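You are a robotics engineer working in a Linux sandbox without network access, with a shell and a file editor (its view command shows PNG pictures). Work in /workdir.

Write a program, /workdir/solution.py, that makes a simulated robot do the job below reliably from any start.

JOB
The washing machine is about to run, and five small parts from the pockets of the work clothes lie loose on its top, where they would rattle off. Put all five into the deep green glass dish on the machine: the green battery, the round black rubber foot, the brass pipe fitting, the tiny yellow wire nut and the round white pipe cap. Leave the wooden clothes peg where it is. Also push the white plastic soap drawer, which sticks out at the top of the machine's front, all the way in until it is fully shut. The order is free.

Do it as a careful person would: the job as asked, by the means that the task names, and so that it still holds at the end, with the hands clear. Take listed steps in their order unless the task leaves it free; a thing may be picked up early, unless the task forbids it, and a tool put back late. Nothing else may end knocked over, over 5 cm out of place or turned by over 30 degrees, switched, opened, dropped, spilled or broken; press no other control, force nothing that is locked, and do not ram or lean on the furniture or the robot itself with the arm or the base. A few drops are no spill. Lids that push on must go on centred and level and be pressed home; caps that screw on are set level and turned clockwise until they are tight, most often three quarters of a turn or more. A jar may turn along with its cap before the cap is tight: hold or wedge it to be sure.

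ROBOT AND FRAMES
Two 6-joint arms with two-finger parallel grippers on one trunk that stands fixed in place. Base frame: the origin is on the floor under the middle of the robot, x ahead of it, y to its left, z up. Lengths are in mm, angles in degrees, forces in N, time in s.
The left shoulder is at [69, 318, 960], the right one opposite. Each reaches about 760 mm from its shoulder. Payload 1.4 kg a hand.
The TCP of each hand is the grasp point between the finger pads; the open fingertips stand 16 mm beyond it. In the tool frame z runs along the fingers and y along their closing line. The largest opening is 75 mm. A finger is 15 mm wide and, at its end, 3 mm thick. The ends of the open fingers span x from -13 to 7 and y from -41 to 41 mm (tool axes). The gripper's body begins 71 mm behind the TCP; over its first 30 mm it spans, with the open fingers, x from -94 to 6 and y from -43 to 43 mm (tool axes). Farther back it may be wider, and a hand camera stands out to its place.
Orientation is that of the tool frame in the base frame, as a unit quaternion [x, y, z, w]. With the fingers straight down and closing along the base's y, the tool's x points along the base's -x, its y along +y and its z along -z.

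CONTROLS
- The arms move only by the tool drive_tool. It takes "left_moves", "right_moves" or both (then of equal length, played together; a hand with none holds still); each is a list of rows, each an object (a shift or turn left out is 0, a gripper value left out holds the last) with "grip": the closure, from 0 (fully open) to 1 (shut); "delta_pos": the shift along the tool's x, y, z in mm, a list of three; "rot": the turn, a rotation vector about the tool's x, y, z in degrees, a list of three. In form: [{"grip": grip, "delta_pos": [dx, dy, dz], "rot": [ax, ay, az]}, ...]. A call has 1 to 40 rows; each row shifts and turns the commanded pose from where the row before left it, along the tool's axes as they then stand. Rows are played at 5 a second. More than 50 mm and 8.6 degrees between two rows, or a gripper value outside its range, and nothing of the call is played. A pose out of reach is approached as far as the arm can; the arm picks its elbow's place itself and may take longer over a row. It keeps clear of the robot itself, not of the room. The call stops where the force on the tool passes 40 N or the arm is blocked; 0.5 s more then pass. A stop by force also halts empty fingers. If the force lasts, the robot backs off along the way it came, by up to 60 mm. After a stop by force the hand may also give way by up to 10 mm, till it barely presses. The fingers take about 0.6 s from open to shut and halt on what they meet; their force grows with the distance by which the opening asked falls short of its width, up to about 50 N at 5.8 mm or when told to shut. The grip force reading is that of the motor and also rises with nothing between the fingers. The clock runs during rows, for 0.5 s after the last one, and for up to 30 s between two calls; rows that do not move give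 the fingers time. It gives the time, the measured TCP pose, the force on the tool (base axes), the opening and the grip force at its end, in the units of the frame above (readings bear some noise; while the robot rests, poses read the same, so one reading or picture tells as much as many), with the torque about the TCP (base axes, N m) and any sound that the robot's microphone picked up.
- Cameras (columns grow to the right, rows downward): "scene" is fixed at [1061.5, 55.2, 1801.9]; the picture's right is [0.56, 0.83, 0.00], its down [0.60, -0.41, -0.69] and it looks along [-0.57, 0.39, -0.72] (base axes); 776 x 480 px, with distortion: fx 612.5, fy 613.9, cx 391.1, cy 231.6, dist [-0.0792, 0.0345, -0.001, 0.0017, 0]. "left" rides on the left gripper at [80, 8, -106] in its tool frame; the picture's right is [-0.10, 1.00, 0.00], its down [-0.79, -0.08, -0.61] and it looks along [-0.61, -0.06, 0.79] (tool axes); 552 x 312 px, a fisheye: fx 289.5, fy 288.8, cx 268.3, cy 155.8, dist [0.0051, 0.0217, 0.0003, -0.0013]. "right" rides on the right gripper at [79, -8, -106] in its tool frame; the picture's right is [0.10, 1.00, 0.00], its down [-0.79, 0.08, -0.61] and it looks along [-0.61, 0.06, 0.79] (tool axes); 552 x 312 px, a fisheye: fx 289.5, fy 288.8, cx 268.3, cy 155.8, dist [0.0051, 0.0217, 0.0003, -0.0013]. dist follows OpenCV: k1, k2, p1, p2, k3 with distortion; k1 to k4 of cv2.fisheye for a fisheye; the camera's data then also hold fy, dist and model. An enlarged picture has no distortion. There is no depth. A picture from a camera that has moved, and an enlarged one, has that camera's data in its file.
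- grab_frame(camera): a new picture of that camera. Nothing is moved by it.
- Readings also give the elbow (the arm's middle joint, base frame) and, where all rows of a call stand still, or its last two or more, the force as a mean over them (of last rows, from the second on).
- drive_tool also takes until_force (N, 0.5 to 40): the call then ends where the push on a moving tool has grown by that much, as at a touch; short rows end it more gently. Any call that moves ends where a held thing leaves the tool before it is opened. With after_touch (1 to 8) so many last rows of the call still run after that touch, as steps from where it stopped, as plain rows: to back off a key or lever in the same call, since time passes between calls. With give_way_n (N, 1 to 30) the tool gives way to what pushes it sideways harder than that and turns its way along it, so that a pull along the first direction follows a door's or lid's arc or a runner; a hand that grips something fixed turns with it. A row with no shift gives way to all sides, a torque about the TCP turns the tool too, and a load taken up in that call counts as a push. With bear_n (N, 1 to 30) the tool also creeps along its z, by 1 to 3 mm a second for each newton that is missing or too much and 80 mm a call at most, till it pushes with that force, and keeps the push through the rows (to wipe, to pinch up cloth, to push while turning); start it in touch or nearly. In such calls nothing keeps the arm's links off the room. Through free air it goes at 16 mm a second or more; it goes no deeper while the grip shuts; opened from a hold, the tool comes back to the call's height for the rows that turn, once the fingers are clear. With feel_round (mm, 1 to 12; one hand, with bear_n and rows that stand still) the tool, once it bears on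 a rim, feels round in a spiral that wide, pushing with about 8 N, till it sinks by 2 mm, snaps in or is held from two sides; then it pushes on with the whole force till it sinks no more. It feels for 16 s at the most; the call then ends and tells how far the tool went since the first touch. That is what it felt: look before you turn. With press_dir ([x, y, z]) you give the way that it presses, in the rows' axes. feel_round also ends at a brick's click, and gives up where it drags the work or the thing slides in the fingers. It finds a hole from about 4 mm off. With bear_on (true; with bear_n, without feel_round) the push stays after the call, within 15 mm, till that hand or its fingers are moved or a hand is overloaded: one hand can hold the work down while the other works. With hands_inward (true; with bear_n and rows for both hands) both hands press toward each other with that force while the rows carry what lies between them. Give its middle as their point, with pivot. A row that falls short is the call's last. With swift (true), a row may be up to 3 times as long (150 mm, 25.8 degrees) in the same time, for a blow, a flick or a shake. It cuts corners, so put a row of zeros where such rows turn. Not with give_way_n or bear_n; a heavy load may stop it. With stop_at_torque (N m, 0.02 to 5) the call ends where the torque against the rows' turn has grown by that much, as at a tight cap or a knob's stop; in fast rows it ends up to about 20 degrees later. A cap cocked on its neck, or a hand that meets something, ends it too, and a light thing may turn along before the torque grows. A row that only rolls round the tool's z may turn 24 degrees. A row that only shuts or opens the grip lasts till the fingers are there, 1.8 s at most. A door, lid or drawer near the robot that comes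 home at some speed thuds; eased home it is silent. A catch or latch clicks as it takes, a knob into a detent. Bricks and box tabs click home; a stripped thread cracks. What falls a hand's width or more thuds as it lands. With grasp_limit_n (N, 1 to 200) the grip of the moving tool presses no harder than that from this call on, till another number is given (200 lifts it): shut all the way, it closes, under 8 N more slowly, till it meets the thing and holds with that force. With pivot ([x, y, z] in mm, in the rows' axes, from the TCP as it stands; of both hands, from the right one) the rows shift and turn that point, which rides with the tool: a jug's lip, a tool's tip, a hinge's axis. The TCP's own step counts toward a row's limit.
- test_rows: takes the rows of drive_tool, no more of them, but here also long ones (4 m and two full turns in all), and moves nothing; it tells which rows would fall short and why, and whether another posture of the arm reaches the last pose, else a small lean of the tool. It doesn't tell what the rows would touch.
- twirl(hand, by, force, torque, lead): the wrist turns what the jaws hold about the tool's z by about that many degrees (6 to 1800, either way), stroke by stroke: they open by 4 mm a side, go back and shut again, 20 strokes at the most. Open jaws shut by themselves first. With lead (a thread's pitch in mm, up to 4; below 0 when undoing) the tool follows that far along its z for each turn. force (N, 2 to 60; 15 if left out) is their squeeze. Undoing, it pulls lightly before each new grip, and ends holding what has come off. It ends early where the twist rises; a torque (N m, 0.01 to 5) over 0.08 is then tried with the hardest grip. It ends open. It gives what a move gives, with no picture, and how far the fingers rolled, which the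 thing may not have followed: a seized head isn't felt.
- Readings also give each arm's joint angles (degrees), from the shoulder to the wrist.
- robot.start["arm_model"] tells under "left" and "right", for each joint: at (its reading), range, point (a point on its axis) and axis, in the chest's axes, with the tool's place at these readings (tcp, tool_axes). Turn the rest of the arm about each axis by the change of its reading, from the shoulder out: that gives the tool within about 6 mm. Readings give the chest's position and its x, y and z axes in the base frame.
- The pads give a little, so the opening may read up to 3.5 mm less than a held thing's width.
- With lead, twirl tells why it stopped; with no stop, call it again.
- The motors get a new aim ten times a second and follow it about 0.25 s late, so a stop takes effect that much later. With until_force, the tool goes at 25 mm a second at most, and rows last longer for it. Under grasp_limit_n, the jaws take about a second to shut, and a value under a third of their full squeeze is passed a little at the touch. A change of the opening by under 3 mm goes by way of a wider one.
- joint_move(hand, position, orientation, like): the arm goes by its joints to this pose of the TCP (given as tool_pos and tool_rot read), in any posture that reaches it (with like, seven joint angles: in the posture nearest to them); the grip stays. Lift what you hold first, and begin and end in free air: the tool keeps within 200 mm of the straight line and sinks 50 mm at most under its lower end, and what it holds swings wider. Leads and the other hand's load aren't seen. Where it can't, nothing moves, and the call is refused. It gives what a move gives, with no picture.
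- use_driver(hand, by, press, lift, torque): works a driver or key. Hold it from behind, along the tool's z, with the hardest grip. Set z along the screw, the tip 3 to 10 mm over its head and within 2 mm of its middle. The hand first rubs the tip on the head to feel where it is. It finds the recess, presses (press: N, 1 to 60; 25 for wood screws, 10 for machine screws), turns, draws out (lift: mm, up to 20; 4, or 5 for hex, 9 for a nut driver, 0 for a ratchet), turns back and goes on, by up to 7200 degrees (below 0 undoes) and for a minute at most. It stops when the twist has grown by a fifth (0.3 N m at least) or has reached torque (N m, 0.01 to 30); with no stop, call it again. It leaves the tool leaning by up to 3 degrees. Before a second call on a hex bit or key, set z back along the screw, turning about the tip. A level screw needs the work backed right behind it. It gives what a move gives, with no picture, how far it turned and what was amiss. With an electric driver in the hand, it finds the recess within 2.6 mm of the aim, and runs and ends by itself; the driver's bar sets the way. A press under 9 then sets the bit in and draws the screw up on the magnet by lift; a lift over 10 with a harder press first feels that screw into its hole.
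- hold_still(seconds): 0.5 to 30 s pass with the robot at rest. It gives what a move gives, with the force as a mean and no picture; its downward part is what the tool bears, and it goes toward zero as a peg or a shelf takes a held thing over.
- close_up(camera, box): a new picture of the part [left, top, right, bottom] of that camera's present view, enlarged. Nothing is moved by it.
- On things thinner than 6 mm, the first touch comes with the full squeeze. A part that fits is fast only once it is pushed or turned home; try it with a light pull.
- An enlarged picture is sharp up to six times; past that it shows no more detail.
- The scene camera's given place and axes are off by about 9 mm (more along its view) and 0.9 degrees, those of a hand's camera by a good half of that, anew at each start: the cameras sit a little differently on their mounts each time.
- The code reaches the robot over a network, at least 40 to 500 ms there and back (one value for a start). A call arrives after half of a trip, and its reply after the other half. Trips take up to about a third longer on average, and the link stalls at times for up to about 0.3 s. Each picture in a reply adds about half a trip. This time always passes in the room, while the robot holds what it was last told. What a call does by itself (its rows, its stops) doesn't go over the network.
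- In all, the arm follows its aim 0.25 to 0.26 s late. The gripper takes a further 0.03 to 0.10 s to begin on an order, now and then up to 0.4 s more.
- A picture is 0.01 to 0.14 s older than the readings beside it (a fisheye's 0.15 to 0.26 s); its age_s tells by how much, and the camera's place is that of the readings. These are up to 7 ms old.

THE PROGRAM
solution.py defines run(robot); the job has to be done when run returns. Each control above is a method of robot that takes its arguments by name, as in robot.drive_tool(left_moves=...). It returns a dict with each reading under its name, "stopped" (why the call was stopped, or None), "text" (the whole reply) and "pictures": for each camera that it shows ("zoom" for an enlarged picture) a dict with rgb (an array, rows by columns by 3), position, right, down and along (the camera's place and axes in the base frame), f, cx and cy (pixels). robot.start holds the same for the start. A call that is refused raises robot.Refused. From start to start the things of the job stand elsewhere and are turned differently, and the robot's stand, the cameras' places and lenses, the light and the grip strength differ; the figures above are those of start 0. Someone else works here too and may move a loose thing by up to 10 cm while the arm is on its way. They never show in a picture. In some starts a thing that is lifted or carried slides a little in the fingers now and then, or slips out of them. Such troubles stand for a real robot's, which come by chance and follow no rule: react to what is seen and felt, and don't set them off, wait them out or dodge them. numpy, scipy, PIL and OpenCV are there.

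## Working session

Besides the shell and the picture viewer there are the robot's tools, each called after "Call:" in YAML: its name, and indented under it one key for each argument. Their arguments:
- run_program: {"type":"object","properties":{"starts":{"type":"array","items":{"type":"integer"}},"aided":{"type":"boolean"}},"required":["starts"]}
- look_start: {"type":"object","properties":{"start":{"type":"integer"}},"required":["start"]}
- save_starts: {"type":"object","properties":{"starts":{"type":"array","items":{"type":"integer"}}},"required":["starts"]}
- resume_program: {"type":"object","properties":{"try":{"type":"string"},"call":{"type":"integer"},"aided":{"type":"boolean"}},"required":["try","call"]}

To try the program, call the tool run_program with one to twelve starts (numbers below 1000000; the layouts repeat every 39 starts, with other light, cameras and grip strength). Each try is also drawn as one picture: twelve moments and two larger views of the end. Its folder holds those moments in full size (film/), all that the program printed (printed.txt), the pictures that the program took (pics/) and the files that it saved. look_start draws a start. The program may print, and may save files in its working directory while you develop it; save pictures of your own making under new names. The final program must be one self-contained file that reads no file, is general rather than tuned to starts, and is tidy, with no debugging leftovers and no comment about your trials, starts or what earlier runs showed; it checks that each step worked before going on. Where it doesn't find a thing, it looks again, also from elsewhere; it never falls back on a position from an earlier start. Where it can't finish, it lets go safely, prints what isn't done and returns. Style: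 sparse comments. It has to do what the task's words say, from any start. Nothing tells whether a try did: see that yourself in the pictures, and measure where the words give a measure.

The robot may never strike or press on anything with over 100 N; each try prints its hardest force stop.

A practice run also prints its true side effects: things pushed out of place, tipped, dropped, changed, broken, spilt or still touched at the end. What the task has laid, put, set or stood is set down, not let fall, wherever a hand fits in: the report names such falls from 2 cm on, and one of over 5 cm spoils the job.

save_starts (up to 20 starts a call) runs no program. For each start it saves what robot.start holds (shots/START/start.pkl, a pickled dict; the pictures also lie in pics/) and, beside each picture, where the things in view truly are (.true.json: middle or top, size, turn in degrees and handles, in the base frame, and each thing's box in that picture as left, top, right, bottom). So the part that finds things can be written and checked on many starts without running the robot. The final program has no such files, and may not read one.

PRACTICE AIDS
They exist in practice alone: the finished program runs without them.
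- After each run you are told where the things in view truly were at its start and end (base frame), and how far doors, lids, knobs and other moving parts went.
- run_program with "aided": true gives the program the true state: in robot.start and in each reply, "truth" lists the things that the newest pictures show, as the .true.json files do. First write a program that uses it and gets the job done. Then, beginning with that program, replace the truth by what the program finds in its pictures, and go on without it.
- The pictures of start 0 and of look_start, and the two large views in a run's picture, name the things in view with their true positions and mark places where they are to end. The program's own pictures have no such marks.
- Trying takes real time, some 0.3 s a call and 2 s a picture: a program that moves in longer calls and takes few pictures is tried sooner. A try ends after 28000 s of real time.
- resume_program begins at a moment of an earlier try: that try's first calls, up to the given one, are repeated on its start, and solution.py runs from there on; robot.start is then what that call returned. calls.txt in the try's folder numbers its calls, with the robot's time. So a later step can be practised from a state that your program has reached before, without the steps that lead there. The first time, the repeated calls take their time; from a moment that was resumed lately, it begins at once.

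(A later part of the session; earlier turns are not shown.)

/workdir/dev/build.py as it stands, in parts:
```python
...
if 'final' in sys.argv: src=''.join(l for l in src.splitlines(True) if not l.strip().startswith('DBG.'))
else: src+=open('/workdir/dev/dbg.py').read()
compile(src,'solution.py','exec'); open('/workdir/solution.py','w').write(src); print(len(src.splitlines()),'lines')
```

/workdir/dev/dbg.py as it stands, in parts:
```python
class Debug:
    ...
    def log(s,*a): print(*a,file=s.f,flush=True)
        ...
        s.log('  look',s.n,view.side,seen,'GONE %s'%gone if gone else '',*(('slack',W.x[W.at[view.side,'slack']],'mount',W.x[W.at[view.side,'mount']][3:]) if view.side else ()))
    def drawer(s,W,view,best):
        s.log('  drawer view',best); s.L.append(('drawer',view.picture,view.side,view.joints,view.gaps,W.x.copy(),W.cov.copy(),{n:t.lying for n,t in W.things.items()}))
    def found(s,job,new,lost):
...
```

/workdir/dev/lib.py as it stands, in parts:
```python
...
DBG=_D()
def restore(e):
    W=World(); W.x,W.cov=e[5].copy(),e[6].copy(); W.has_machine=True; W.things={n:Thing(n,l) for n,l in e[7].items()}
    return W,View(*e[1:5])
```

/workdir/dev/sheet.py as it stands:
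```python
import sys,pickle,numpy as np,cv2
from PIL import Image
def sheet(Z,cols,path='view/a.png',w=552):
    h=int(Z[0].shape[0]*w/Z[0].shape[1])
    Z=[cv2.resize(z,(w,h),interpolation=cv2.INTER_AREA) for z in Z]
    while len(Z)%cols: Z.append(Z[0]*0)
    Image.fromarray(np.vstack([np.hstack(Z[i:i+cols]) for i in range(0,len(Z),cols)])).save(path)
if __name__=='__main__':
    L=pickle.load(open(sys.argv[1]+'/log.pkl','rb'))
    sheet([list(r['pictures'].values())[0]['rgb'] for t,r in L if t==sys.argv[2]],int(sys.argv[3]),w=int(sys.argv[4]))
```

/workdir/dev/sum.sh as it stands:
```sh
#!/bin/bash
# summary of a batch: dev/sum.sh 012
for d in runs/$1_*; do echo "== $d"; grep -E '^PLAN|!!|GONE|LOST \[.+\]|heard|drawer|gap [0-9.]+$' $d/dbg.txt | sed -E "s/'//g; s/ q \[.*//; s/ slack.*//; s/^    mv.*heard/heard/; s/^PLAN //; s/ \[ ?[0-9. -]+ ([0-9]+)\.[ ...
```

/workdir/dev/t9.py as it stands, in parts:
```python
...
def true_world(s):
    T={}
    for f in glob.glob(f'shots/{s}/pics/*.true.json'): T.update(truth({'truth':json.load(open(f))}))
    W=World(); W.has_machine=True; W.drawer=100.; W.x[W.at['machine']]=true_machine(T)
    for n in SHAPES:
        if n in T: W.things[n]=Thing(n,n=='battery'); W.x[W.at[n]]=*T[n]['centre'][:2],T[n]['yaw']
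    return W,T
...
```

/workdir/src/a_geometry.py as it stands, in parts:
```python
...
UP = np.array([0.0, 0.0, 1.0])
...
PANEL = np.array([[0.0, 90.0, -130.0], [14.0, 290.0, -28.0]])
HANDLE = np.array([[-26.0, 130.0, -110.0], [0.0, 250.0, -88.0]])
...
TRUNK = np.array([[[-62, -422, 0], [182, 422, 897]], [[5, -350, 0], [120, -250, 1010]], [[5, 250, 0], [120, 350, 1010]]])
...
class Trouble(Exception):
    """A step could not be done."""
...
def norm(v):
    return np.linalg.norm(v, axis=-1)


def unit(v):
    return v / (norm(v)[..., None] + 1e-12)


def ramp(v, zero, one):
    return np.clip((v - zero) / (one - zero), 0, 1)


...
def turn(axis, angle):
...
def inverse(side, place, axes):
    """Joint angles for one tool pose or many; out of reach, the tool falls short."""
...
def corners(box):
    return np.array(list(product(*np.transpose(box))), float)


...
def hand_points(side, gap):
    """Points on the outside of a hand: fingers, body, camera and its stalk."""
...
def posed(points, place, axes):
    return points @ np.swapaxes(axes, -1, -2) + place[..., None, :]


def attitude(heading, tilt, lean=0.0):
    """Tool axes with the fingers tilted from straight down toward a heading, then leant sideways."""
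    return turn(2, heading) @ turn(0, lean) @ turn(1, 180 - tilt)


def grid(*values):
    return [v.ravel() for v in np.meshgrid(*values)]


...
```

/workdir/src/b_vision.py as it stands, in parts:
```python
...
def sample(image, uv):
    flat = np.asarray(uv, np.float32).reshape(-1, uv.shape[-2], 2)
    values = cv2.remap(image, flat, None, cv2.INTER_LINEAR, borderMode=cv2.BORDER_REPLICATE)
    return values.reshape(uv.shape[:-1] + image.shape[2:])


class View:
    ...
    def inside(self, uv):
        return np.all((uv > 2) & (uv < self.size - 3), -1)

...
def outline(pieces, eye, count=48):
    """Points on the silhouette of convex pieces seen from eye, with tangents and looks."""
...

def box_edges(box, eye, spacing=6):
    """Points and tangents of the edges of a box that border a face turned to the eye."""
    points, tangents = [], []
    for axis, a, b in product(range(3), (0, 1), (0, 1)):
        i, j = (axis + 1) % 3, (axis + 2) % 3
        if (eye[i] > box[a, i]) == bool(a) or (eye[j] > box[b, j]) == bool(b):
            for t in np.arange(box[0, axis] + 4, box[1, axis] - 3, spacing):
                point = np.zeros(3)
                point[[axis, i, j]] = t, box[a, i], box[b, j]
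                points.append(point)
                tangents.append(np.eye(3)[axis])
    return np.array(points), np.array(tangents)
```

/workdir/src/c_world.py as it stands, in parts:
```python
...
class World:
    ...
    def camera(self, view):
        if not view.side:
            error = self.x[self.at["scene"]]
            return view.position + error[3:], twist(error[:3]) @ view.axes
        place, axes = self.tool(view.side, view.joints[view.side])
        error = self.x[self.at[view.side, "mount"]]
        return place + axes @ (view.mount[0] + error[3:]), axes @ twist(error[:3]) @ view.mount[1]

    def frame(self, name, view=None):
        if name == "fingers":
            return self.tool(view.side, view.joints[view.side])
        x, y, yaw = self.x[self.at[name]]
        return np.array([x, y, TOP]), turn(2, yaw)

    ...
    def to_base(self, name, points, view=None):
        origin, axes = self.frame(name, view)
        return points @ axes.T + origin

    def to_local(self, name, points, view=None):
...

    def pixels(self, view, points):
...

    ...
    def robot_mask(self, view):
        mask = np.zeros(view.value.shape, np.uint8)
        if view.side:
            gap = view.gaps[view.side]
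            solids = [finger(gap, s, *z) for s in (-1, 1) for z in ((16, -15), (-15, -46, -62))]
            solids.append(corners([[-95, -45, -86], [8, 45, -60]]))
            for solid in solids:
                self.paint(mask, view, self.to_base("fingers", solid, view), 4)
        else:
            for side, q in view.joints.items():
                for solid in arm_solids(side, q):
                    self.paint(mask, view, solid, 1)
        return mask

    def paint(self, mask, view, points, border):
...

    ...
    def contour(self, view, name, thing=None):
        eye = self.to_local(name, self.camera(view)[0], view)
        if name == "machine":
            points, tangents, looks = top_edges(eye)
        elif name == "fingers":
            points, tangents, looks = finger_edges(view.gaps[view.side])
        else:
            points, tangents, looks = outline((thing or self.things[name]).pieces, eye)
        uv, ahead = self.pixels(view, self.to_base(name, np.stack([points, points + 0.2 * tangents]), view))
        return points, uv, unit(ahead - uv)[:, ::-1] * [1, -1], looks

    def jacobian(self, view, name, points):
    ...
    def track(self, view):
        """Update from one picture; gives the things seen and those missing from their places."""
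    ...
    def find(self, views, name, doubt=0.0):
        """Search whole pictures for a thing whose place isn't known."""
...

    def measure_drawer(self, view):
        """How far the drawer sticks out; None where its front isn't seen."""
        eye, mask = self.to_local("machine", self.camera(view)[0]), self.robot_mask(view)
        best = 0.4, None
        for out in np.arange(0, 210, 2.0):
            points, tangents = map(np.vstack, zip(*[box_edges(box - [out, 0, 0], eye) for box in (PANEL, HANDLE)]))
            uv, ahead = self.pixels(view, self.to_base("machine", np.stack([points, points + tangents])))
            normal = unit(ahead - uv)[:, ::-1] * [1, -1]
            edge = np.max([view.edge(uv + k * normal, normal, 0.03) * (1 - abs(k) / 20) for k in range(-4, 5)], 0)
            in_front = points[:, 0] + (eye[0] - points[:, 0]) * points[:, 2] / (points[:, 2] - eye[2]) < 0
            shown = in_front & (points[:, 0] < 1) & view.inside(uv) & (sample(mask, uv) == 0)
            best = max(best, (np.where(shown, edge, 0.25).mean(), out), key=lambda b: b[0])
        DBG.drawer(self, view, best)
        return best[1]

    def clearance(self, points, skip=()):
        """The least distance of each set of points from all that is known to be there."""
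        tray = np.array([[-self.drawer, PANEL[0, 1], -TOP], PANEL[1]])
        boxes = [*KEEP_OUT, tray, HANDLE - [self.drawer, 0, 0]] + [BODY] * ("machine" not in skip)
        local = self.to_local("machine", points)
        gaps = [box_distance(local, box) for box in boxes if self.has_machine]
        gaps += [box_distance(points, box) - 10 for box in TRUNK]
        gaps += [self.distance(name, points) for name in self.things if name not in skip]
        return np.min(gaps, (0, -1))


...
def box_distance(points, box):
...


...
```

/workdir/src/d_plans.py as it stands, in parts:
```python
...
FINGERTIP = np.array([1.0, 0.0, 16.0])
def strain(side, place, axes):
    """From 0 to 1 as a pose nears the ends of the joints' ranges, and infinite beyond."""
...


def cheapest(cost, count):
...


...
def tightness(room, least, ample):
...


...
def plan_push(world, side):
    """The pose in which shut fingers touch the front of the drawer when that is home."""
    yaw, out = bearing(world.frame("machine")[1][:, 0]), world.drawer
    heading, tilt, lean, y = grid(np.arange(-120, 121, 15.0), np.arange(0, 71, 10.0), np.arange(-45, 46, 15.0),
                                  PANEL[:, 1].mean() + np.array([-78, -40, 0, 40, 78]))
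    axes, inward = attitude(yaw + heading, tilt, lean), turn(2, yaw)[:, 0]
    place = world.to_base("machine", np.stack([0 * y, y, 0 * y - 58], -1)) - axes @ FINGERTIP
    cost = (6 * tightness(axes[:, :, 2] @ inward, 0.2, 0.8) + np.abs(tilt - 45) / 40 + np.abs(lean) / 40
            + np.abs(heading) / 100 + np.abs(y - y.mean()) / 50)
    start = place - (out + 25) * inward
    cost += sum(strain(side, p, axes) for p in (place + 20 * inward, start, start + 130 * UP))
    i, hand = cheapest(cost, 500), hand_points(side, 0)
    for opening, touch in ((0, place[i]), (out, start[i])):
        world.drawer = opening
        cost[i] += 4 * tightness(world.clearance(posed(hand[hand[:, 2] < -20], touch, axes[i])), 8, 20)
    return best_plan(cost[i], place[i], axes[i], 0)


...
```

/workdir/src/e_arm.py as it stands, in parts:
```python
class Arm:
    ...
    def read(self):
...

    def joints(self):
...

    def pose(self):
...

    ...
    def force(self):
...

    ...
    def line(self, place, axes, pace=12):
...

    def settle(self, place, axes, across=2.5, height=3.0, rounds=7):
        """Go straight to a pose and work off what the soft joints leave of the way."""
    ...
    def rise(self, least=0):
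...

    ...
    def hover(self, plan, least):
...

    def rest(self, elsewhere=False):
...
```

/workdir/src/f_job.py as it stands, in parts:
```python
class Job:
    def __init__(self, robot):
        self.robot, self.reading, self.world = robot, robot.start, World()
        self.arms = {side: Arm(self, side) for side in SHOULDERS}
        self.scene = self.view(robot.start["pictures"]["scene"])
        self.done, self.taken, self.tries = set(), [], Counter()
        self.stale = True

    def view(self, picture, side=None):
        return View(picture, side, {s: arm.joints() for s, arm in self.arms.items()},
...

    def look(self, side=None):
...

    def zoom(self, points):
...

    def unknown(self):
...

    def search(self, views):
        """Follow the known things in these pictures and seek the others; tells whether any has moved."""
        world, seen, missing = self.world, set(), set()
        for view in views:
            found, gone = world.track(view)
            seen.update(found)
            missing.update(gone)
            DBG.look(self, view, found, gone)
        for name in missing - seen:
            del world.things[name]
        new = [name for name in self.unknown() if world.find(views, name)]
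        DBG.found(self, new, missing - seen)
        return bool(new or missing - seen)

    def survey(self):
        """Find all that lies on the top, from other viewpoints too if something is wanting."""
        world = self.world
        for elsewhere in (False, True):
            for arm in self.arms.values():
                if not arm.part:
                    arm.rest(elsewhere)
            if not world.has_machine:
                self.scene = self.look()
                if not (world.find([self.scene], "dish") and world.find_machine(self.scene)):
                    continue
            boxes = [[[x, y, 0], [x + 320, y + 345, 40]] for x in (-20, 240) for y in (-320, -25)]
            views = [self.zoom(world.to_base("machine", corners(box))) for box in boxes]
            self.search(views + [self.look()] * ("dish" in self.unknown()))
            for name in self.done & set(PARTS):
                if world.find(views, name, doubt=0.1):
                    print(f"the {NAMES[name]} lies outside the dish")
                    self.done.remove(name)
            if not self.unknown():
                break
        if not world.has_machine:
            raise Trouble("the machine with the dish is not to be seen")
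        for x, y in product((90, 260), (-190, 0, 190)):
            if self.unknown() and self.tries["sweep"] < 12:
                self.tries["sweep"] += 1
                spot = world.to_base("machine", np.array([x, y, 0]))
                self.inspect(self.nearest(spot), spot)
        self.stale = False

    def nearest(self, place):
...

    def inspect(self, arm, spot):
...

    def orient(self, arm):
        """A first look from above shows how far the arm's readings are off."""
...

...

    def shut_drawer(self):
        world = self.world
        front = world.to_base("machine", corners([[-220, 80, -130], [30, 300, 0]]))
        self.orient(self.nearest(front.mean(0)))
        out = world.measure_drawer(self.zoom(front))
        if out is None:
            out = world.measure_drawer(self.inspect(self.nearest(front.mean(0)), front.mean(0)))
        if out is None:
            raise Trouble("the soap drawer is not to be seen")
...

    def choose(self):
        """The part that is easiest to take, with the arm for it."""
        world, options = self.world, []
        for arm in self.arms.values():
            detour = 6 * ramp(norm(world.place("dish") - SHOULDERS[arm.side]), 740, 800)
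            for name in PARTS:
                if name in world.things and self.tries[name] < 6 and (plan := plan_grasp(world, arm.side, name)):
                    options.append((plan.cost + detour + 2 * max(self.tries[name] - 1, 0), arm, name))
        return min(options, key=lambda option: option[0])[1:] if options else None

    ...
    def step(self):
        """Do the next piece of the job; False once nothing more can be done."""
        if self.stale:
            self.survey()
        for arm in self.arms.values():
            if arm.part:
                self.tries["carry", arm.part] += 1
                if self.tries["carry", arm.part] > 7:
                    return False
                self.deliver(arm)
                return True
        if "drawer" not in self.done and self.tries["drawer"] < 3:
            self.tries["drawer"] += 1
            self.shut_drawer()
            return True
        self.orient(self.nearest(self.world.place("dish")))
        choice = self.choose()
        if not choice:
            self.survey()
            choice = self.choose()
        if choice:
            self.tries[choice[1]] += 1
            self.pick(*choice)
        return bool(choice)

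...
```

View /workdir/view/a.png

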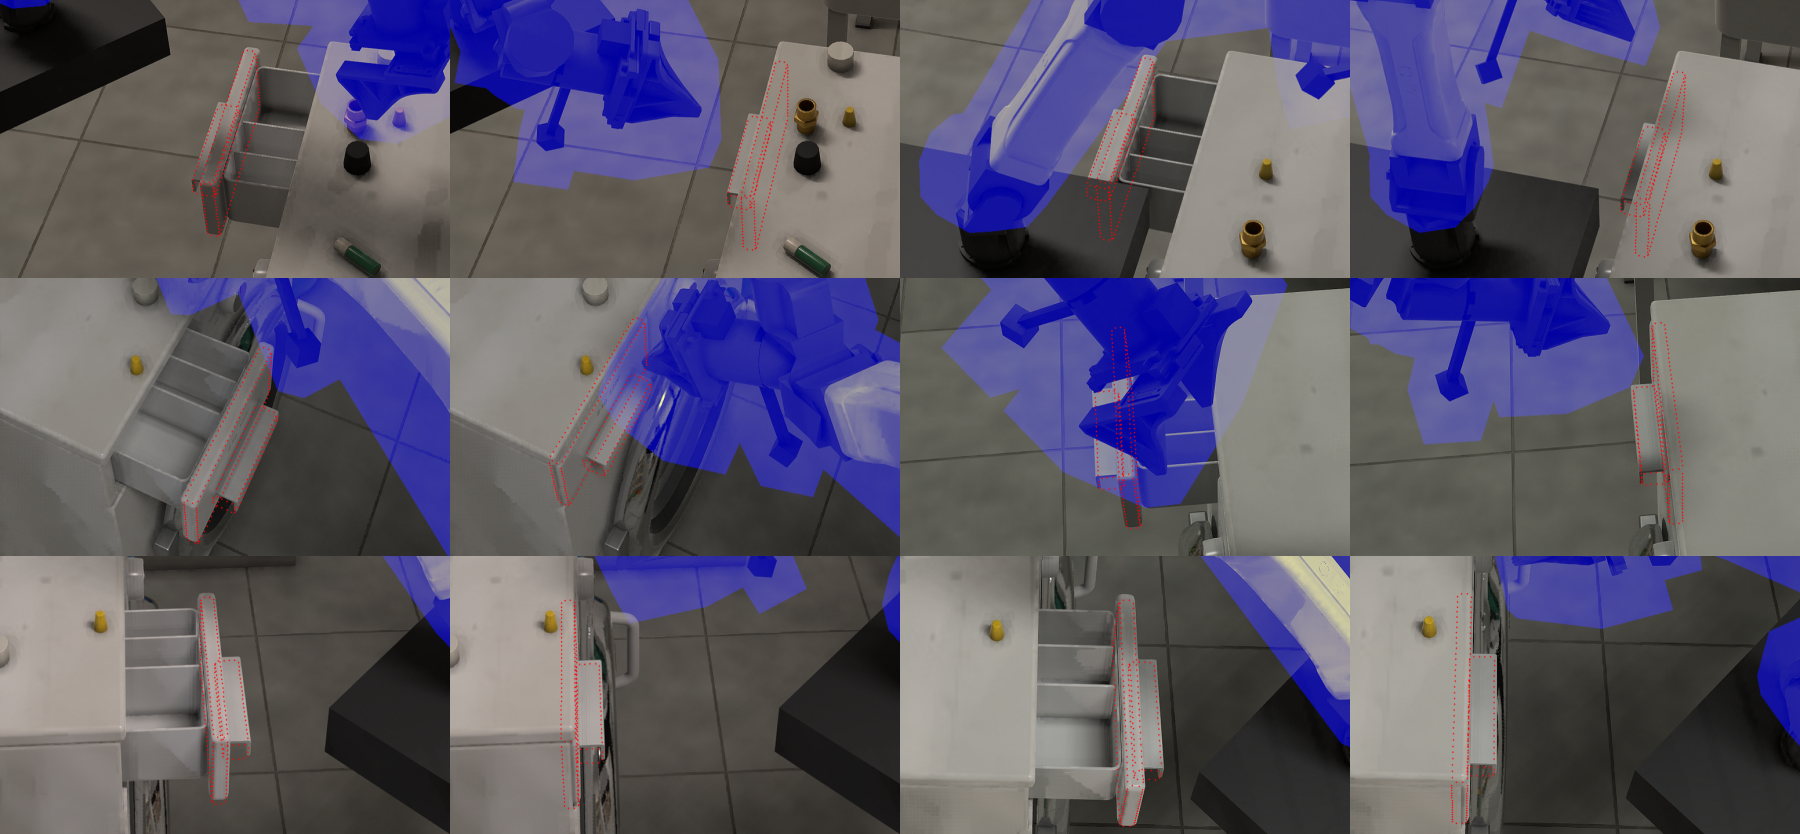

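```bash
cd /workdir && python - <<'E'
s=open('src/c_world.py').read()
a=s.index("    def measure_drawer"); b=s.index("    def clearance")
s=s[:a]+'''    def measure_drawer(self, view):
        """How far the drawer sticks out; None where its front isn't seen."""
        eye, mask = self.to_local("machine", self.camera(view)[0]), self.robot_mask(view)
        outs, scores = np.arange(0, 210, 1.5), []
        for out in outs:
            points, tangents, _ = outline([(corners(box) - [out, 0, 0], "edge") for box in (PANEL, HANDLE)], eye, 120)
            uv, normal = self.trace(view, "machine", points, tangents)
            shade = np.log(sample(view.value, uv + np.arange(-7, 8)[:, None, None] * normal) + 0.05)
            step = ramp(np.abs(shade[:4].mean(0) - shade[-4:].mean(0)), 0.03, 0.15)
            step *= ramp(np.abs(shade[3:-6] - shade[6:-3]).max(0), 0.03, 0.12)
            in_front = points[:, 0] + (eye[0] - points[:, 0]) * points[:, 2] / (points[:, 2] - eye[2]) < 0
            shown = in_front & (points[:, 0] < -2) & view.inside(uv) & (sample(mask, uv) == 0)
            scores.append(np.where(shown, step - 0.5, 0).mean())
        DBG.drawer(self, view, outs, scores)
        return outs[np.argmax(scores)] if max(scores) > 0.08 else None

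'''+s[b:]
s=s.replace('''        uv, ahead = self.pixels(view, self.to_base(name, np.stack([points, points + 0.2 * tangents]), view))
        return points, uv, unit(ahead - uv)[:, ::-1] * [1, -1], looks
''','''        return points, *self.trace(view, name, points, tangents), looks

    def trace(self, view, name, points, tangents):
        """The pixels of outline points and the outward normals there."""
        uv, ahead = self.pixels(view, self.to_base(name, np.stack([points, points + 0.2 * tangents]), view))
        return uv, unit(ahead - uv)[:, ::-1] * [1, -1]
''')
s=s.replace('''            for side, q in view.joints.items():
''','''            self.paint(mask, view, corners(TRUNK[0] + [[0, 0, 840], [0, 0, 0]]), 1)
            for side, q in view.joints.items():
''')
open('src/c_world.py','w').write(s)
s=open('src/b_vision.py').read()
s=s[:s.index("\n\ndef box_edges")]
open('src/b_vision.py','w').write(s)
s=open('dev/dbg.py').read()
s=s.replace("def drawer(s,W,view,best):","def drawer(s,W,view,outs,sc):").replace("s.log('  drawer view',best)","s.log('  drawer view',outs[np.argmax(sc)],'%.2f'%max(sc))")
open('dev/dbg.py','w').write(s)
E
cat > dev/t12.py <<'E'
exec(open('/workdir/dev/lib.py').read())
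def dr(W,v,outs,sc):
    sc=np.array(sc); ok=np.abs(outs-want)<9; print('%d:%.2f|%d:%.2f'%(outs[ok][sc[ok].argmax()],sc[ok].max(),outs[~ok][sc[~ok].argmax()],sc[~ok].max()),end='   ')
DBG.drawer=dr
for d in sorted(glob.glob('runs/%s_*'%sys.argv[1])):
    E=[e for e in pickle.load(open(d+'/views.pkl','rb')) if e[0]=='drawer']; print(d,end=' ')
    for e in E:
        want=0 if e is E[-1] else 100; W,v=restore(e); W.measure_drawer(v)
    print()
E
python dev/t12.py 012
```

```text
runs/012_start0 100:0.29|6:-0.04   3:0.09|91:-0.02   
runs/012_start12 99:0.14|111:0.05   1:0.07|208:-0.09   
runs/012_start14 99:0.37|114:0.02   0:-0.01|79:0.14   
runs/012_start16 100:0.06|16:0.03   103:0.22|22:0.15   3:0.16|18:0.01   
runs/012_start24 102:0.36|87:-0.07   4:0.19|18:0.13   
runs/012_start9 103:0.33|84:-0.02   100:0.32|84:-0.02   100:0.32|84:-0.01   4:0.20|10:0.13   
```

```bash
cd /workdir && cat > dev/t13.py <<'E'
__name__='x'
exec(open('/workdir/dev/t9.py').read())
W,T=true_world(9); side='left'; yaw=45; out=100
heading,tilt,lean,y=grid(np.arange(-180,180,10.),np.arange(-30,91,10.),np.arange(-60,61,10.),[112,130])
axes,inward=attitude(yaw+heading,tilt,lean),turn(2,yaw)[:,0]
place=W.to_base('machine',np.stack([0*y,y,0*y-50],-1))-axes@FINGERTIP; start=place-(out+18)*inward
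c=sum(strain(side,p,axes) for p in (place+20*inward,start,start+110*UP))+tightness(axes[:,:,2]@inward,0.1,0.8)
i=cheapest(c,9999); hand=hand_points(side,0); H=hand[hand[:,2]<-20]; print(len(i))
W.drawer=0; a=W.clearance(posed(H,place[i],axes[i])); W.drawer=100; P=posed(H,start[i],axes[i]); b=np.min([box_distance(P,x) for x in TRUNK],(0,2))
for k in np.argsort(-np.minimum(a*3,b))[:14]: j=i[k]; print(heading[j],tilt[j],lean[j],y[j],'%.1f mach %.0f trunk %.0f'%(c[j],a[k],b[k]),inverse(side,start[j],axes[j]),inverse(side,start[j]+110*UP,axes[j]))
E
python dev/t13.py; grep -A16 'PLAN push' runs/012_start9/dbg.txt | cut -c1-140
```

```text
1703
-140.0 -30.0 30.0 112 0.0 mach 15 trunk 41 [-29.9  11.8 157.4  -2.8 -39.5  61.8] [-29.9 -14.1 145.5  35.  -39.5  61.8]
-130.0 -30.0 30.0 112 0.0 mach 13 trunk 49 [-29.6  16.6 148.9   9.  -41.1  49.2] [-29.6  -5.6 138.3  41.8 -41.1  49.2]
30.0 50.0 -20.0 112 0.0 mach 13 trunk 40 [ -21.7    1.5  158.3    8.2  -51.9 -100.2] [ -21.7  -20.   143.    44.9  -51.9 -100.2]
20.0 60.0 -10.0 112 0.0 mach 15 trunk 37 [-27.    8.6 155.6   9.2 -60.3 -94. ] [-27.  -14.4 142.6  45.3 -60.3 -94. ]
-130.0 -30.0 30.0 130 0.0 mach 13 trunk 36 [-28.3  13.9 153.3   6.1 -41.   51. ] [-28.3 -10.1 142.   41.3 -41.   51. ]
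-150.0 -30.0 20.0 112 0.8 mach 12 trunk 40 [-27.2   7.9 157.6   1.8 -33.5  76.2] [-27.2 -16.3 144.4  39.2 -33.5  76.2]
-150.0 -30.0 30.0 112 1.2 mach 16 trunk 35 [-28.8   7.5 165.6 -15.  -36.1  75.2] [-28.8 -23.5 152.2  29.4 -36.1  75.2]
-120.0 -30.0 30.0 130 0.1 mach 11 trunk 46 [-27.1  18.9 145.   17.2 -41.4  39.3] [-27.1  -2.  134.9  48.2 -41.4  39.3]
-120.0 -30.0 30.0 112 0.1 mach 11 trunk 58 [-28.4  21.6 140.4  20.2 -41.4  37.6] [-28.4   2.1 130.8  49.3 -41.4  37.6]
20.0 60.0 -20.0 112 0.3 mach 18 trunk 33 [-27.3   5.5 163.8  -5.5 -60.7 -94.3] [-27.3 -22.6 149.8  36.5 -60.7 -94.3]
30.0 50.0 -10.0 130 0.0 mach 11 trunk 42 [-18.7   2.7 153.8  17.9 -50.5 -95.7] [-18.7 -16.2 138.6  52.  -50.5 -95.7]
30.0 50.0 -10.0 112 0.0 mach 11 trunk 55 [-20.9   6.5 149.4  21.1 -50.7 -99.1] [-20.9 -11.4 135.   53.4 -50.7 -99.1]
20.0 60.0 0.0 112 0.0 mach 11 trunk 35 [-26.8  13.8 147.3  22.  -60.  -93.6] [-26.8  -6.2 135.5  53.9 -60.  -93.6]
20.0 50.0 -10.0 112 0.0 mach 11 trunk 32 [-19.6  -0.  157.6   6.2 -48.8 -81.9] [-19.6 -20.2 141.9  42.2 -48.8 -81.9]
PLAN push 100.0 left cost 7.4 tilt 70 lean -15 [376.6 397.3 798.2] q [ -3.  31. 161. -69. -53. -44.] gap 0
    mv l 54.7 [ 237.   302.3 1058.5] err [ 1.2  2.3 -1.3] F [ 1.  -0.6  1.7] g 0.0 
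    mv l 63.6 [282.5 310.6 969.8] err [-10.    3.4   3.5] F [1.4 1.6 0.6] g 0.0 
    mv l 65.8 [292.1 307.1 965.3] err [-0.4 -0.1 -1. ] F [ 0.   3.5 -0.5] g 0.0 
    mv l 69.2 [294.  306.6 822.5] err [ 1.2 -0.4 -0.4] F [-0.3  0.3  1.4] g 0.0 
    mv l 71.0 [292.6 306.8 796.1] err [-0.3 -0.1 -2.3] F [-0.5 -0.3  2.7] g 0.0 
   miss [0.4 0.1 2.4] bias [0. 0. 0.]
    mv l 75.0 [368.3 389.  809.9] err [-1.6 -1.4  0.4] F [-2.4 -3.2  2.8] g 0.0 
   miss [ 1.7  1.3 -0.4] bias [0. 0. 0.]
    mv l 76.2 [371.7 392.8 810.1] err [-1.7 -1.3  0.4] F [-0.8 -1.7  2.3] g 0.0 
  push 5 -12.1 2.2
    mv l 77.4 [373.1 394.8 810. ] err [-3.7 -3.   0. ] F [-6.  -5.5  7.2] g 0.0  heard: click
  push 10 -9.7 -4.2
    mv l 78.6 [373.2 396.  810.2] err [-7.1 -5.5 -0. ] F [ -8.7 -10.5   7.3] g 0.0 
  push 15 -8.8 -9.6
    mv l 79.8 [373.4 396.7 810. ] err [-10.3  -8.5  -0.4] F [-14.1 -14.6   8. ] g 0.0 
  push 20 -8.2 -16.3
```

```bash
cd /workdir && python - <<'E'
s=open('src/d_plans.py').read()
s=s.replace("grid(np.arange(-120, 121, 15.0), np.arange(0, 71, 10.0), np.arange(-45, 46, 15.0),","grid(np.arange(-90, 91, 10.0), np.arange(20, 71, 10.0), np.arange(-40, 41, 10.0),").replace("0 * y - 58","0 * y - 55").replace("(out + 25)","(out + 22)")
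open('src/d_plans.py','w').write(s)
s=open('src/c_world.py').read()
s=s.replace("def measure_drawer(self, view):","def measure_drawer(self, view, least=0.1):").replace("max(scores) > 0.08","max(scores) > least")
open('src/c_world.py','w').write(s)
s=open('src/f_job.py').read()
a=s.index("    def search(self, views)"); b=s.index("    def survey")
s=s[:a]+'''    def search(self, views):
        """Follow the known things in these pictures and seek the others; tells whether any has moved."""
        world, seen, missing = self.world, set(), set()
        for view in views:
            found, gone = world.track(view)
            seen.update(found)
            missing.update(name for name in gone if not (view.side and name in self.faint))
            DBG.look(self, view, found, gone)
        for name in missing - seen:
            self.lost_at[name] = world.place(name)
            del world.things[name]
        new = {name for name in self.unknown() if world.find(views, name)}
        unmoved = {name for name in new if norm(world.place(name) - self.lost_at.pop(name, 0)) < 5}
        self.faint |= unmoved
        DBG.found(self, new, missing - seen)
        return bool((new | missing - seen) - (unmoved & missing))

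'''+s[b:]
s=s.replace("        self.stale = True\n\n    def view","        self.lost_at, self.faint, self.stale = {}, set(), True\n\n    def view")
a=s.index("    def shut_drawer"); b=s.index("    def choose")
s=s[:a]+'''    def find_drawer(self):
        front = self.world.to_base("machine", corners(DRAWER_WAY))
        for arm in self.arms.values():
            arm.rest()
        out = self.world.measure_drawer(self.zoom(front))
        if out is None:
            out = self.world.measure_drawer(self.inspect(self.nearest(front.mean(0)), front.mean(0)))
        if out is None:
            raise Trouble("the soap drawer is not to be seen")
        self.world.drawer = out

    def shut_drawer(self):
        world = self.world
        self.find_drawer()
        self.orient(self.nearest(world.place("dish")))
        plans = [(plan, arm) for arm in self.arms.values() if (plan := plan_push(world, arm.side))]
        if not plans:
            raise Trouble("the soap drawer is out of reach")
        plan, arm = min(plans, key=lambda p: p[0].cost + (not p[1].oriented))
        DBG.plan(self, "push %s" % world.drawer, arm, plan)
        inward, spot = world.frame("machine")[1][:, 0], world.to_local("machine", plan.place)
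        run_up = (world.drawer + 22) * inward
        self.orient(arm)
        arm.hover(plan._replace(place=world.to_base("machine", spot) - run_up), 130)
        self.search([self.look(arm.side)])
        home = world.to_base("machine", spot)
        arm.settle(home - run_up + 130 * UP, plan.axes, 6, 15)
        arm.settle(home - run_up, plan.axes, 6, 6)
        arm.settle(home - 25 * inward, plan.axes, 6, 6)
        begin, push, clicked = arm.pose()[0], arm.force(), False
        for step in range(5, 66, 5):
            arm.line(home + (step - 25) * inward, plan.axes)
            clicked |= "click" in self.reading["text"]
            held_up = step - (arm.pose()[0] - begin) @ inward > 15 or (push - arm.force()) @ inward > 15
            DBG.log("  push", step, (arm.pose()[0] - home) @ inward, (push - arm.force()) @ inward)
            if held_up:
                break
        short = (home - arm.pose()[0]) @ inward
        DBG.log("drawer short %.1f" % short, held_up)
        arm.line(home - 45 * inward, plan.axes)
        world.drawer = 0.0
        arm.rise(130)
        if not held_up or short > (35 if clicked else 12):
            raise Trouble("the soap drawer is not home yet")
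        self.done.add("drawer")

'''+s[b:]
s=s.replace('''        if not choice:
            self.survey()
''','''        if not choice:
            self.survey()
            view = self.zoom(self.world.to_base("machine", corners(DRAWER_WAY)))
            if "drawer" in self.done and (self.world.measure_drawer(view, 0.25) or 0) > 20:
                self.done.remove("drawer")
                return True
''')
open('src/f_job.py','w').write(s)
s=open('src/a_geometry.py').read()
s=s.replace("BODY = ","DRAWER_WAY = np.array([[-220.0, 80.0, -130.0], [30.0, 300.0, 0.0]])\nBODY = ")
open('src/a_geometry.py','w').write(s)
E
sed -i 's/LOST \\\[.+\\\]/LOST \\{/' dev/sum.sh
python dev/t9.py 9 12 ; python dev/build.py
```

```text
9 8s push l3.3 t60 l-20 [51, 49, 49, 50, 50] 67.5 t52 l0
12 6s push r2.0 t60 l-20 [40, 41, 39, 43, 36] 55.2 t40 l0
1319 lines
```

Call:
run_program:
  starts: [48,63,65,72,44,75,42,77]

```text
start 48: the program ran to its end; ended at 303 s after 131 calls; force stops 0; side effects: none; picture: runs/013_start48/film.png
truly, at the start (base frame, mm): small battery middle [706.0, 281.0, 857.0], turned -130.0 degrees; glass dish middle [622.0, 617.0, 893.0], turned 117.0 degrees; chair foot middle [639.0, 354.0, 863.0], turned 95.0 degrees; brass nipple middle [483.0, 378.0, 868.0], turned -156.0 degrees; wire nut middle [393.0, 468.0, 861.0], turned 157.0 degrees; pipe cap middle [467.0, 641.0, 861.0], turned 41.0 degrees; washing machine soap drawer middle [326.0, 447.0, 770.0], slid to 100.0 (shut 0.0, open 200.0); washing machine program dial middle [460.0, 326.0, 776.0], turned to -0.0 degrees (shut 0.0, open 315.0); washing machine power button middle [575.0, 222.0, 760.0], slid to -0.0 (shut 0.0, open 2.0); washing machine start button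 middle [650.0, 148.0, 760.0], slid to -0.0 (shut 0.0, open 2.0); clothes peg middle [771.0, 489.0, 855.0], turned 45.0 degrees; washing machine door middle [471.0, 326.0, 442.0], turned to 0.0 degrees (shut 0.0, open 130.0)
truly, at the end (base frame, mm): small battery middle [639.0, 591.0, 861.0], turned -154.0 degrees; glass dish middle [622.0, 617.0, 893.0], turned 117.0 degrees; chair foot middle [642.0, 640.0, 873.0], turned 137.0 degrees; washing machine soap drawer middle [397.0, 518.0, 770.0], slid to -0.0 (shut 0.0, open 200.0); washing machine program dial middle [460.0, 326.0, 776.0], turned to -0.0 degrees (shut 0.0, open 315.0)
truly, parts that move: washing machine soap drawer slides from 0 (shut) to 200 (open) mm: 100 at the start, -0 to 100 on the way, -0 at the end; washing machine program dial turns from 0 (shut) to 315 (open) degrees: -0 at the start, -0 to -0 on the way, -0 at the end; washing machine power button slides from 0 (shut) to 2 (open) mm: -0 at the start, -0 to -0 on the way, -0 at the end; washing machine start button slides from 0 (shut) to 2 (open) mm: -0 at the start, -0 to -0 on the way, -0 at the end; washing machine door turns from 0 (shut) to 130 (open) degrees: 0 at the start, 0 to 0 on the way, 0 at the end
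All five parts are in the dish and the soap drawer is shut.

start 63: the program ran to its end; ended at 244 s after 135 calls; force stops 0; side effects: none; picture: runs/013_start63/film.png
truly, at the start (base frame, mm): small battery middle [774.0, 235.0, 857.0], turned -142.0 degrees; glass dish middle [644.0, 508.0, 893.0], turned 137.0 degrees; chair foot middle [630.0, 387.0, 863.0], turned -17.0 degrees; brass nipple middle [542.0, 412.0, 868.0], turned -148.0 degrees; wire nut middle [410.0, 499.0, 861.0], turned 119.0 degrees; pipe cap middle [458.0, 602.0, 861.0], turned -49.0 degrees; washing machine soap drawer middle [362.0, 483.0, 770.0], slid to 100.0 (shut 0.0, open 200.0); washing machine program dial middle [495.0, 361.0, 776.0], turned to -0.0 degrees (shut 0.0, open 315.0); washing machine power button middle [611.0, 257.0, 760.0], slid to -0.0 (shut 0.0, open 2.0); washing machine start button middle [685.0, 183.0, 760.0], slid to -0.0 (shut 0.0, open 2.0); clothes peg middle [818.0, 384.0, 855.0], turned 45.0 degrees
truly, at the end (base frame, mm): small battery middle [666.0, 498.0, 879.0], turned -159.0 degrees; glass dish middle [644.0, 508.0, 893.0], turned 137.0 degrees; chair foot middle [646.0, 533.0, 867.0], turned -13.0 degrees; brass nipple middle [664.0, 492.0, 863.0], turned 114.0 degrees; pipe cap middle [628.0, 506.0, 865.0], turned -52.0 degrees; washing machine soap drawer middle [432.0, 553.0, 770.0], slid to -0.0 (shut 0.0, open 200.0); washing machine program dial middle [495.0, 361.0, 776.0], turned to -0.0 degrees (shut 0.0, open 315.0)
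truly, parts that move: washing machine soap drawer slides from 0 (shut) to 200 (open) mm: 100 at the start, -0 to 100 on the way, -0 at the end; washing machine program dial turns from 0 (shut) to 315 (open) degrees: -0 at the start, -0 to -0 on the way, -0 at the end; washing machine power button slides from 0 (shut) to 2 (open) mm: -0 at the start, -0 to -0 on the way, -0 at the end; washing machine start button slides from 0 (shut) to 2 (open) mm: -0 at the start, -0 to -0 on the way, -0 at the end; washing machine door turns from 0 (shut) to 130 (open) degrees: 0 at the start, 0 to 0 on the way, 0 at the end
All five parts are in the dish and the soap drawer is shut.

start 65: the program ran to its end; ended at 228 s after 116 calls; force stops 0; side effects: none; picture: runs/013_start65/film.png
truly, at the start (base frame, mm): small battery middle [588.0, -319.0, 857.0], turned 157.0 degrees; glass dish middle [772.0, -96.0, 893.0], turned 169.0 degrees; chair foot middle [612.0, -55.0, 863.0], turned -134.0 degrees; brass nipple middle [616.0, 21.0, 868.0], turned 170.0 degrees; wire nut middle [721.0, 0.0, 861.0], turned 39.0 degrees; pipe cap middle [654.0, 77.0, 861.0], turned -22.0 degrees; washing machine soap drawer middle [547.0, 86.0, 770.0], slid to 100.0 (shut 0.0, open 200.0); washing machine power button middle [564.0, -250.0, 760.0], slid to -0.0 (shut 0.0, open 2.0); washing machine start button middle [564.0, -355.0, 760.0], slid to -0.0 (shut 0.0, open 2.0); washing machine program dial middle [556.0, -95.0, 776.0], turned to -0.0 degrees (shut 0.0, open 315.0); clothes peg middle [800.0, -247.0, 855.0], turned 0.0 degrees
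truly, at the end (base frame, mm): small battery middle [757.0, -70.0, 861.0], turned 31.0 degrees; glass dish middle [772.0, -96.0, 893.0], turned 169.0 degrees; chair foot middle [787.0, -121.0, 867.0], turned 142.0 degrees; brass nipple middle [764.0, -113.0, 863.0], turned 146.0 degrees; wire nut middle [753.0, -94.0, 865.0], turned -45.0 degrees; pipe cap middle [654.0, 77.0, 861.0], turned -22.0 degrees; washing machine soap drawer middle [647.0, 86.0, 770.0], slid to -0.0 (shut 0.0, open 200.0)
truly, parts that move: washing machine soap drawer slides from 0 (shut) to 200 (open) mm: 100 at the start, -0 to 100 on the way, -0 at the end; washing machine power button slides from 0 (shut) to 2 (open) mm: -0 at the start, -0 to -0 on the way, -0 at the end; washing machine start button slides from 0 (shut) to 2 (open) mm: -0 at the start, -0 to -0 on the way, -0 at the end; washing machine program dial turns from 0 (shut) to 315 (open) degrees: -0 at the start, -0 to -0 on the way, -0 at the end; washing machine door turns from 0 (shut) to 130 (open) degrees: 0 at the start, 0 to 0 on the way, 0 at the end
Not done: pipe cap

start 72: the program ran to its end; ended at 296 s after 154 calls; force stops 0; side effects: none; picture: runs/013_start72/film.png
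truly, at the start (base frame, mm): small battery middle [377.0, -315.0, 857.0], turned -22.0 degrees; glass dish middle [810.0, -334.0, 893.0], turned -135.0 degrees; chair foot middle [679.0, -335.0, 863.0], turned -22.0 degrees; brass nipple middle [712.0, -153.0, 868.0], turned 179.0 degrees; wire nut middle [624.0, -77.0, 861.0], turned 132.0 degrees; pipe cap middle [742.0, -70.0, 861.0], turned 48.0 degrees; washing machine soap drawer middle [589.0, -44.0, 770.0], slid to 100.0 (shut 0.0, open 200.0); washing machine power button middle [363.0, -293.0, 760.0], slid to -0.0 (shut 0.0, open 2.0); washing machine start button middle [289.0, -367.0, 760.0], slid to -0.0 (shut 0.0, open 2.0); washing machine program dial middle [467.0, -177.0, 776.0], turned to -0.0 degrees (shut 0.0, open 315.0); clothes peg middle [626.0, -484.0, 855.0], turned -45.0 degrees
truly, at the end (base frame, mm): glass dish middle [810.0, -334.0, 893.0], turned -135.0 degrees; chair foot middle [817.0, -309.0, 867.0], turned 9.0 degrees; brass nipple middle [819.0, -337.0, 863.0], turned 63.0 degrees; wire nut middle [848.0, -337.0, 860.0], turned 4.0 degrees; pipe cap middle [789.0, -357.0, 878.0], turned -149.0 degrees; washing machine soap drawer middle [659.0, -114.0, 770.0], slid to -0.0 (shut 0.0, open 200.0); washing machine start button middle [289.0, -367.0, 760.0], slid to -0.0 (shut 0.0, open 2.0)
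truly, parts that move: washing machine soap drawer slides from 0 (shut) to 200 (open) mm: 100 at the start, -0 to 100 on the way, -0 at the end; washing machine power button slides from 0 (shut) to 2 (open) mm: -0 at the start, -0 to -0 on the way, -0 at the end; washing machine start button slides from 0 (shut) to 2 (open) mm: -0 at the start, -0 to -0 on the way, -0 at the end; washing machine program dial turns from 0 (shut) to 315 (open) degrees: -0 at the start, -0 to -0 on the way, -0 at the end; washing machine door turns from 0 (shut) to 130 (open) degrees: 0 at the start, 0 to 0 on the way, 0 at the end; washing machine drum turns from 0 (shut) to 120 (open) degrees: 0 at the start, 0 to 0 on the way, 0 at the end
things on the top are not where they were
the pipe cap lies outside the dish
Not done: pipe cap

start 44: the program ran to its end; ended at 307 s after 144 calls; force stops 0; side effects: none; picture: runs/013_start44/film.png
truly, at the start (base frame, mm): small battery middle [735.0, -191.0, 857.0], turned 107.0 degrees; glass dish middle [738.0, -58.0, 893.0], turned -160.0 degrees; chair foot middle [587.0, -205.0, 863.0], turned -127.0 degrees; brass nipple middle [593.0, -67.0, 868.0], turned -87.0 degrees; wire nut middle [637.0, -32.0, 861.0], turned -160.0 degrees; pipe cap middle [702.0, 77.0, 861.0], turned -63.0 degrees; washing machine soap drawer middle [547.0, 136.0, 770.0], slid to 100.0 (shut 0.0, open 200.0); washing machine start button middle [564.0, -305.0, 760.0], slid to -0.0 (shut 0.0, open 2.0); washing machine power button middle [564.0, -200.0, 760.0], slid to -0.0 (shut 0.0, open 2.0); washing machine program dial middle [556.0, -45.0, 776.0], turned to -0.0 degrees (shut 0.0, open 315.0); clothes peg middle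 [800.0, -200.0, 855.0], turned 0.0 degrees
truly, at the end (base frame, mm): small battery middle [731.0, -45.0, 879.0], turned -66.0 degrees; glass dish middle [738.0, -58.0, 893.0], turned -160.0 degrees; chair foot middle [746.0, -63.0, 867.0], turned -121.0 degrees; brass nipple middle [703.0, -56.0, 872.0], turned 157.0 degrees; wire nut middle [759.0, -82.0, 860.0], turned -74.0 degrees; pipe cap middle [755.0, -33.0, 865.0], turned -94.0 degrees; washing machine soap drawer middle [647.0, 136.0, 770.0], slid to -0.0 (shut 0.0, open 200.0)
truly, parts that move: washing machine soap drawer slides from 0 (shut) to 200 (open) mm: 100 at the start, -0 to 100 on the way, -0 at the end; washing machine start button slides from 0 (shut) to 2 (open) mm: -0 at the start, -0 to -0 on the way, -0 at the end; washing machine power button slides from 0 (shut) to 2 (open) mm: -0 at the start, -0 to -0 on the way, -0 at the end; washing machine program dial turns from 0 (shut) to 315 (open) degrees: -0 at the start, -0 to -0 on the way, -0 at the end; washing machine door turns from 0 (shut) to 130 (open) degrees: 0 at the start, 0 to 0 on the way, 0 at the end
All five parts are in the dish and the soap drawer is shut.

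start 75: the program ran to its end; ended at 229 s after 135 calls; force stops 0; side effects: none; picture: runs/013_start75/film.png
truly, at the start (base frame, mm): small battery middle [731.0, -280.0, 857.0], turned -55.0 degrees; glass dish middle [817.0, -144.0, 893.0], turned -111.0 degrees; chair foot middle [653.0, -330.0, 863.0], turned 108.0 degrees; brass nipple middle [697.0, -199.0, 868.0], turned 170.0 degrees; wire nut middle [683.0, -37.0, 861.0], turned -65.0 degrees; pipe cap middle [641.0, 109.0, 861.0], turned 100.0 degrees; washing machine soap drawer middle [547.0, 86.0, 770.0], slid to 100.0 (shut 0.0, open 200.0); washing machine start button middle [564.0, -355.0, 760.0], slid to -0.0 (shut 0.0, open 2.0); washing machine power button middle [564.0, -250.0, 760.0], slid to -0.0 (shut 0.0, open 2.0); washing machine program dial middle [556.0, -95.0, 776.0], turned to -0.0 degrees (shut 0.0, open 315.0); clothes peg middle [800.0, -329.0, 855.0], turned 0.0 degrees
truly, at the end (base frame, mm): small battery middle [833.0, -129.0, 861.0], turned 9.0 degrees; glass dish middle [817.0, -144.0, 893.0], turned -111.0 degrees; chair foot middle [837.0, -152.0, 867.0], turned 79.0 degrees; brass nipple middle [800.0, -118.0, 863.0], turned -44.0 degrees; wire nut middle [837.0, -170.0, 860.0], turned -93.0 degrees; pipe cap middle [797.0, -163.0, 869.0], turned -116.0 degrees; washing machine soap drawer middle [647.0, 86.0, 770.0], slid to -0.0 (shut 0.0, open 200.0)
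truly, parts that move: washing machine soap drawer slides from 0 (shut) to 200 (open) mm: 100 at the start, -0 to 100 on the way, -0 at the end; washing machine start button slides from 0 (shut) to 2 (open) mm: -0 at the start, -0 to -0 on the way, -0 at the end; washing machine power button slides from 0 (shut) to 2 (open) mm: -0 at the start, -0 to -0 on the way, -0 at the end; washing machine program dial turns from 0 (shut) to 315 (open) degrees: -0 at the start, -0 to -0 on the way, -0 at the end; washing machine door turns from 0 (shut) to 130 (open) degrees: 0 at the start, 0 to 0 on the way, 0 at the end
All five parts are in the dish and the soap drawer is shut.

start 42: the program ran to its end; ended at 233 s after 128 calls; force stops 0; side effects: none; picture: runs/013_start42/film.png
truly, at the start (base frame, mm): small battery middle [648.0, -426.0, 857.0], turned 28.0 degrees; glass dish middle [643.0, -271.0, 893.0], turned -74.0 degrees; chair foot middle [602.0, -158.0, 863.0], turned -175.0 degrees; brass nipple middle [664.0, -164.0, 868.0], turned 172.0 degrees; wire nut middle [579.0, -53.0, 861.0], turned 153.0 degrees; pipe cap middle [722.0, -157.0, 861.0], turned -70.0 degrees; washing machine soap drawer middle [547.0, 36.0, 770.0], slid to 100.0 (shut 0.0, open 200.0); washing machine start button middle [564.0, -405.0, 760.0], slid to -0.0 (shut 0.0, open 2.0); washing machine power button middle [564.0, -300.0, 760.0], slid to -0.0 (shut 0.0, open 2.0)
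truly, at the end (base frame, mm): small battery middle [638.0, -242.0, 861.0], turned 12.0 degrees; glass dish middle [643.0, -271.0, 893.0], turned -74.0 degrees; chair foot middle [636.0, -264.0, 867.0], turned -138.0 degrees; brass nipple middle [654.0, -292.0, 863.0], turned -152.0 degrees; wire nut middle [610.0, -265.0, 860.0], turned -140.0 degrees; pipe cap middle [623.0, -291.0, 872.0], turned -19.0 degrees; washing machine soap drawer middle [647.0, 36.0, 770.0], slid to -0.0 (shut 0.0, open 200.0)
truly, parts that move: washing machine soap drawer slides from 0 (shut) to 200 (open) mm: 100 at the start, -0 to 100 on the way, -0 at the end; washing machine start button slides from 0 (shut) to 2 (open) mm: -0 at the start, -0 to -0 on the way, -0 at the end; washing machine power button slides from 0 (shut) to 2 (open) mm: -0 at the start, -0 to -0 on the way, -0 at the end; washing machine program dial turns from 0 (shut) to 315 (open) degrees: -0 at the start, -0 to -0 on the way, -0 at the end; washing machine door turns from 0 (shut) to 130 (open) degrees: 0 at the start, 0 to 0 on the way, 0 at the end; washing machine drum turns from 0 (shut) to 120 (open) degrees: 0 at the start, 0 to 0 on the way, 0 at the end
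All five parts are in the dish and the soap drawer is shut.

start 77: the program ran to its end; ended at 246 s after 137 calls; force stops 0; side effects: none; picture: runs/013_start77/film.png
truly, at the start (base frame, mm): small battery middle [615.0, -291.0, 857.0], turned -11.0 degrees; glass dish middle [760.0, -94.0, 893.0], turned 177.0 degrees; chair foot middle [610.0, -185.0, 863.0], turned -88.0 degrees; brass nipple middle [578.0, -26.0, 868.0], turned 38.0 degrees; wire nut middle [667.0, -73.0, 861.0], turned -180.0 degrees; pipe cap middle [656.0, 75.0, 861.0], turned -46.0 degrees; washing machine soap drawer middle [547.0, 36.0, 770.0], slid to 100.0 (shut 0.0, open 200.0); washing machine power button middle [564.0, -300.0, 760.0], slid to -0.0 (shut 0.0, open 2.0); washing machine start button middle [564.0, -405.0, 760.0], slid to -0.0 (shut 0.0, open 2.0); washing machine program dial middle [556.0, -145.0, 776.0], turned to -0.0 degrees (shut 0.0, open 315.0); clothes peg middle [800.0, -312.0, 855.0], turned 0.0 degrees
truly, at the end (base frame, mm): small battery middle [755.0, -67.0, 861.0], turned 8.0 degrees; glass dish middle [760.0, -94.0, 893.0], turned 177.0 degrees; chair foot middle [766.0, -94.0, 867.0], turned -82.0 degrees; brass nipple middle [734.0, -87.0, 872.0], turned 137.0 degrees; wire nut middle [787.0, -77.0, 860.0], turned -30.0 degrees; pipe cap middle [750.0, -122.0, 869.0], turned 2.0 degrees; washing machine soap drawer middle [647.0, 36.0, 770.0], slid to -0.0 (shut 0.0, open 200.0)
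truly, parts that move: washing machine soap drawer slides from 0 (shut) to 200 (open) mm: 100 at the start, -0 to 100 on the way, -0 at the end; washing machine power button slides from 0 (shut) to 2 (open) mm: -0 at the start, -0 to -0 on the way, -0 at the end; washing machine start button slides from 0 (shut) to 2 (open) mm: -0 at the start, -0 to -0 on the way, -0 at the end; washing machine program dial turns from 0 (shut) to 315 (open) degrees: -0 at the start, -0 to -0 on the way, -0 at the end; washing machine door turns from 0 (shut) to 130 (open) degrees: 0 at the start, 0 to 0 on the way, 0 at the end
All five parts are in the dish and the soap drawer is shut.
```

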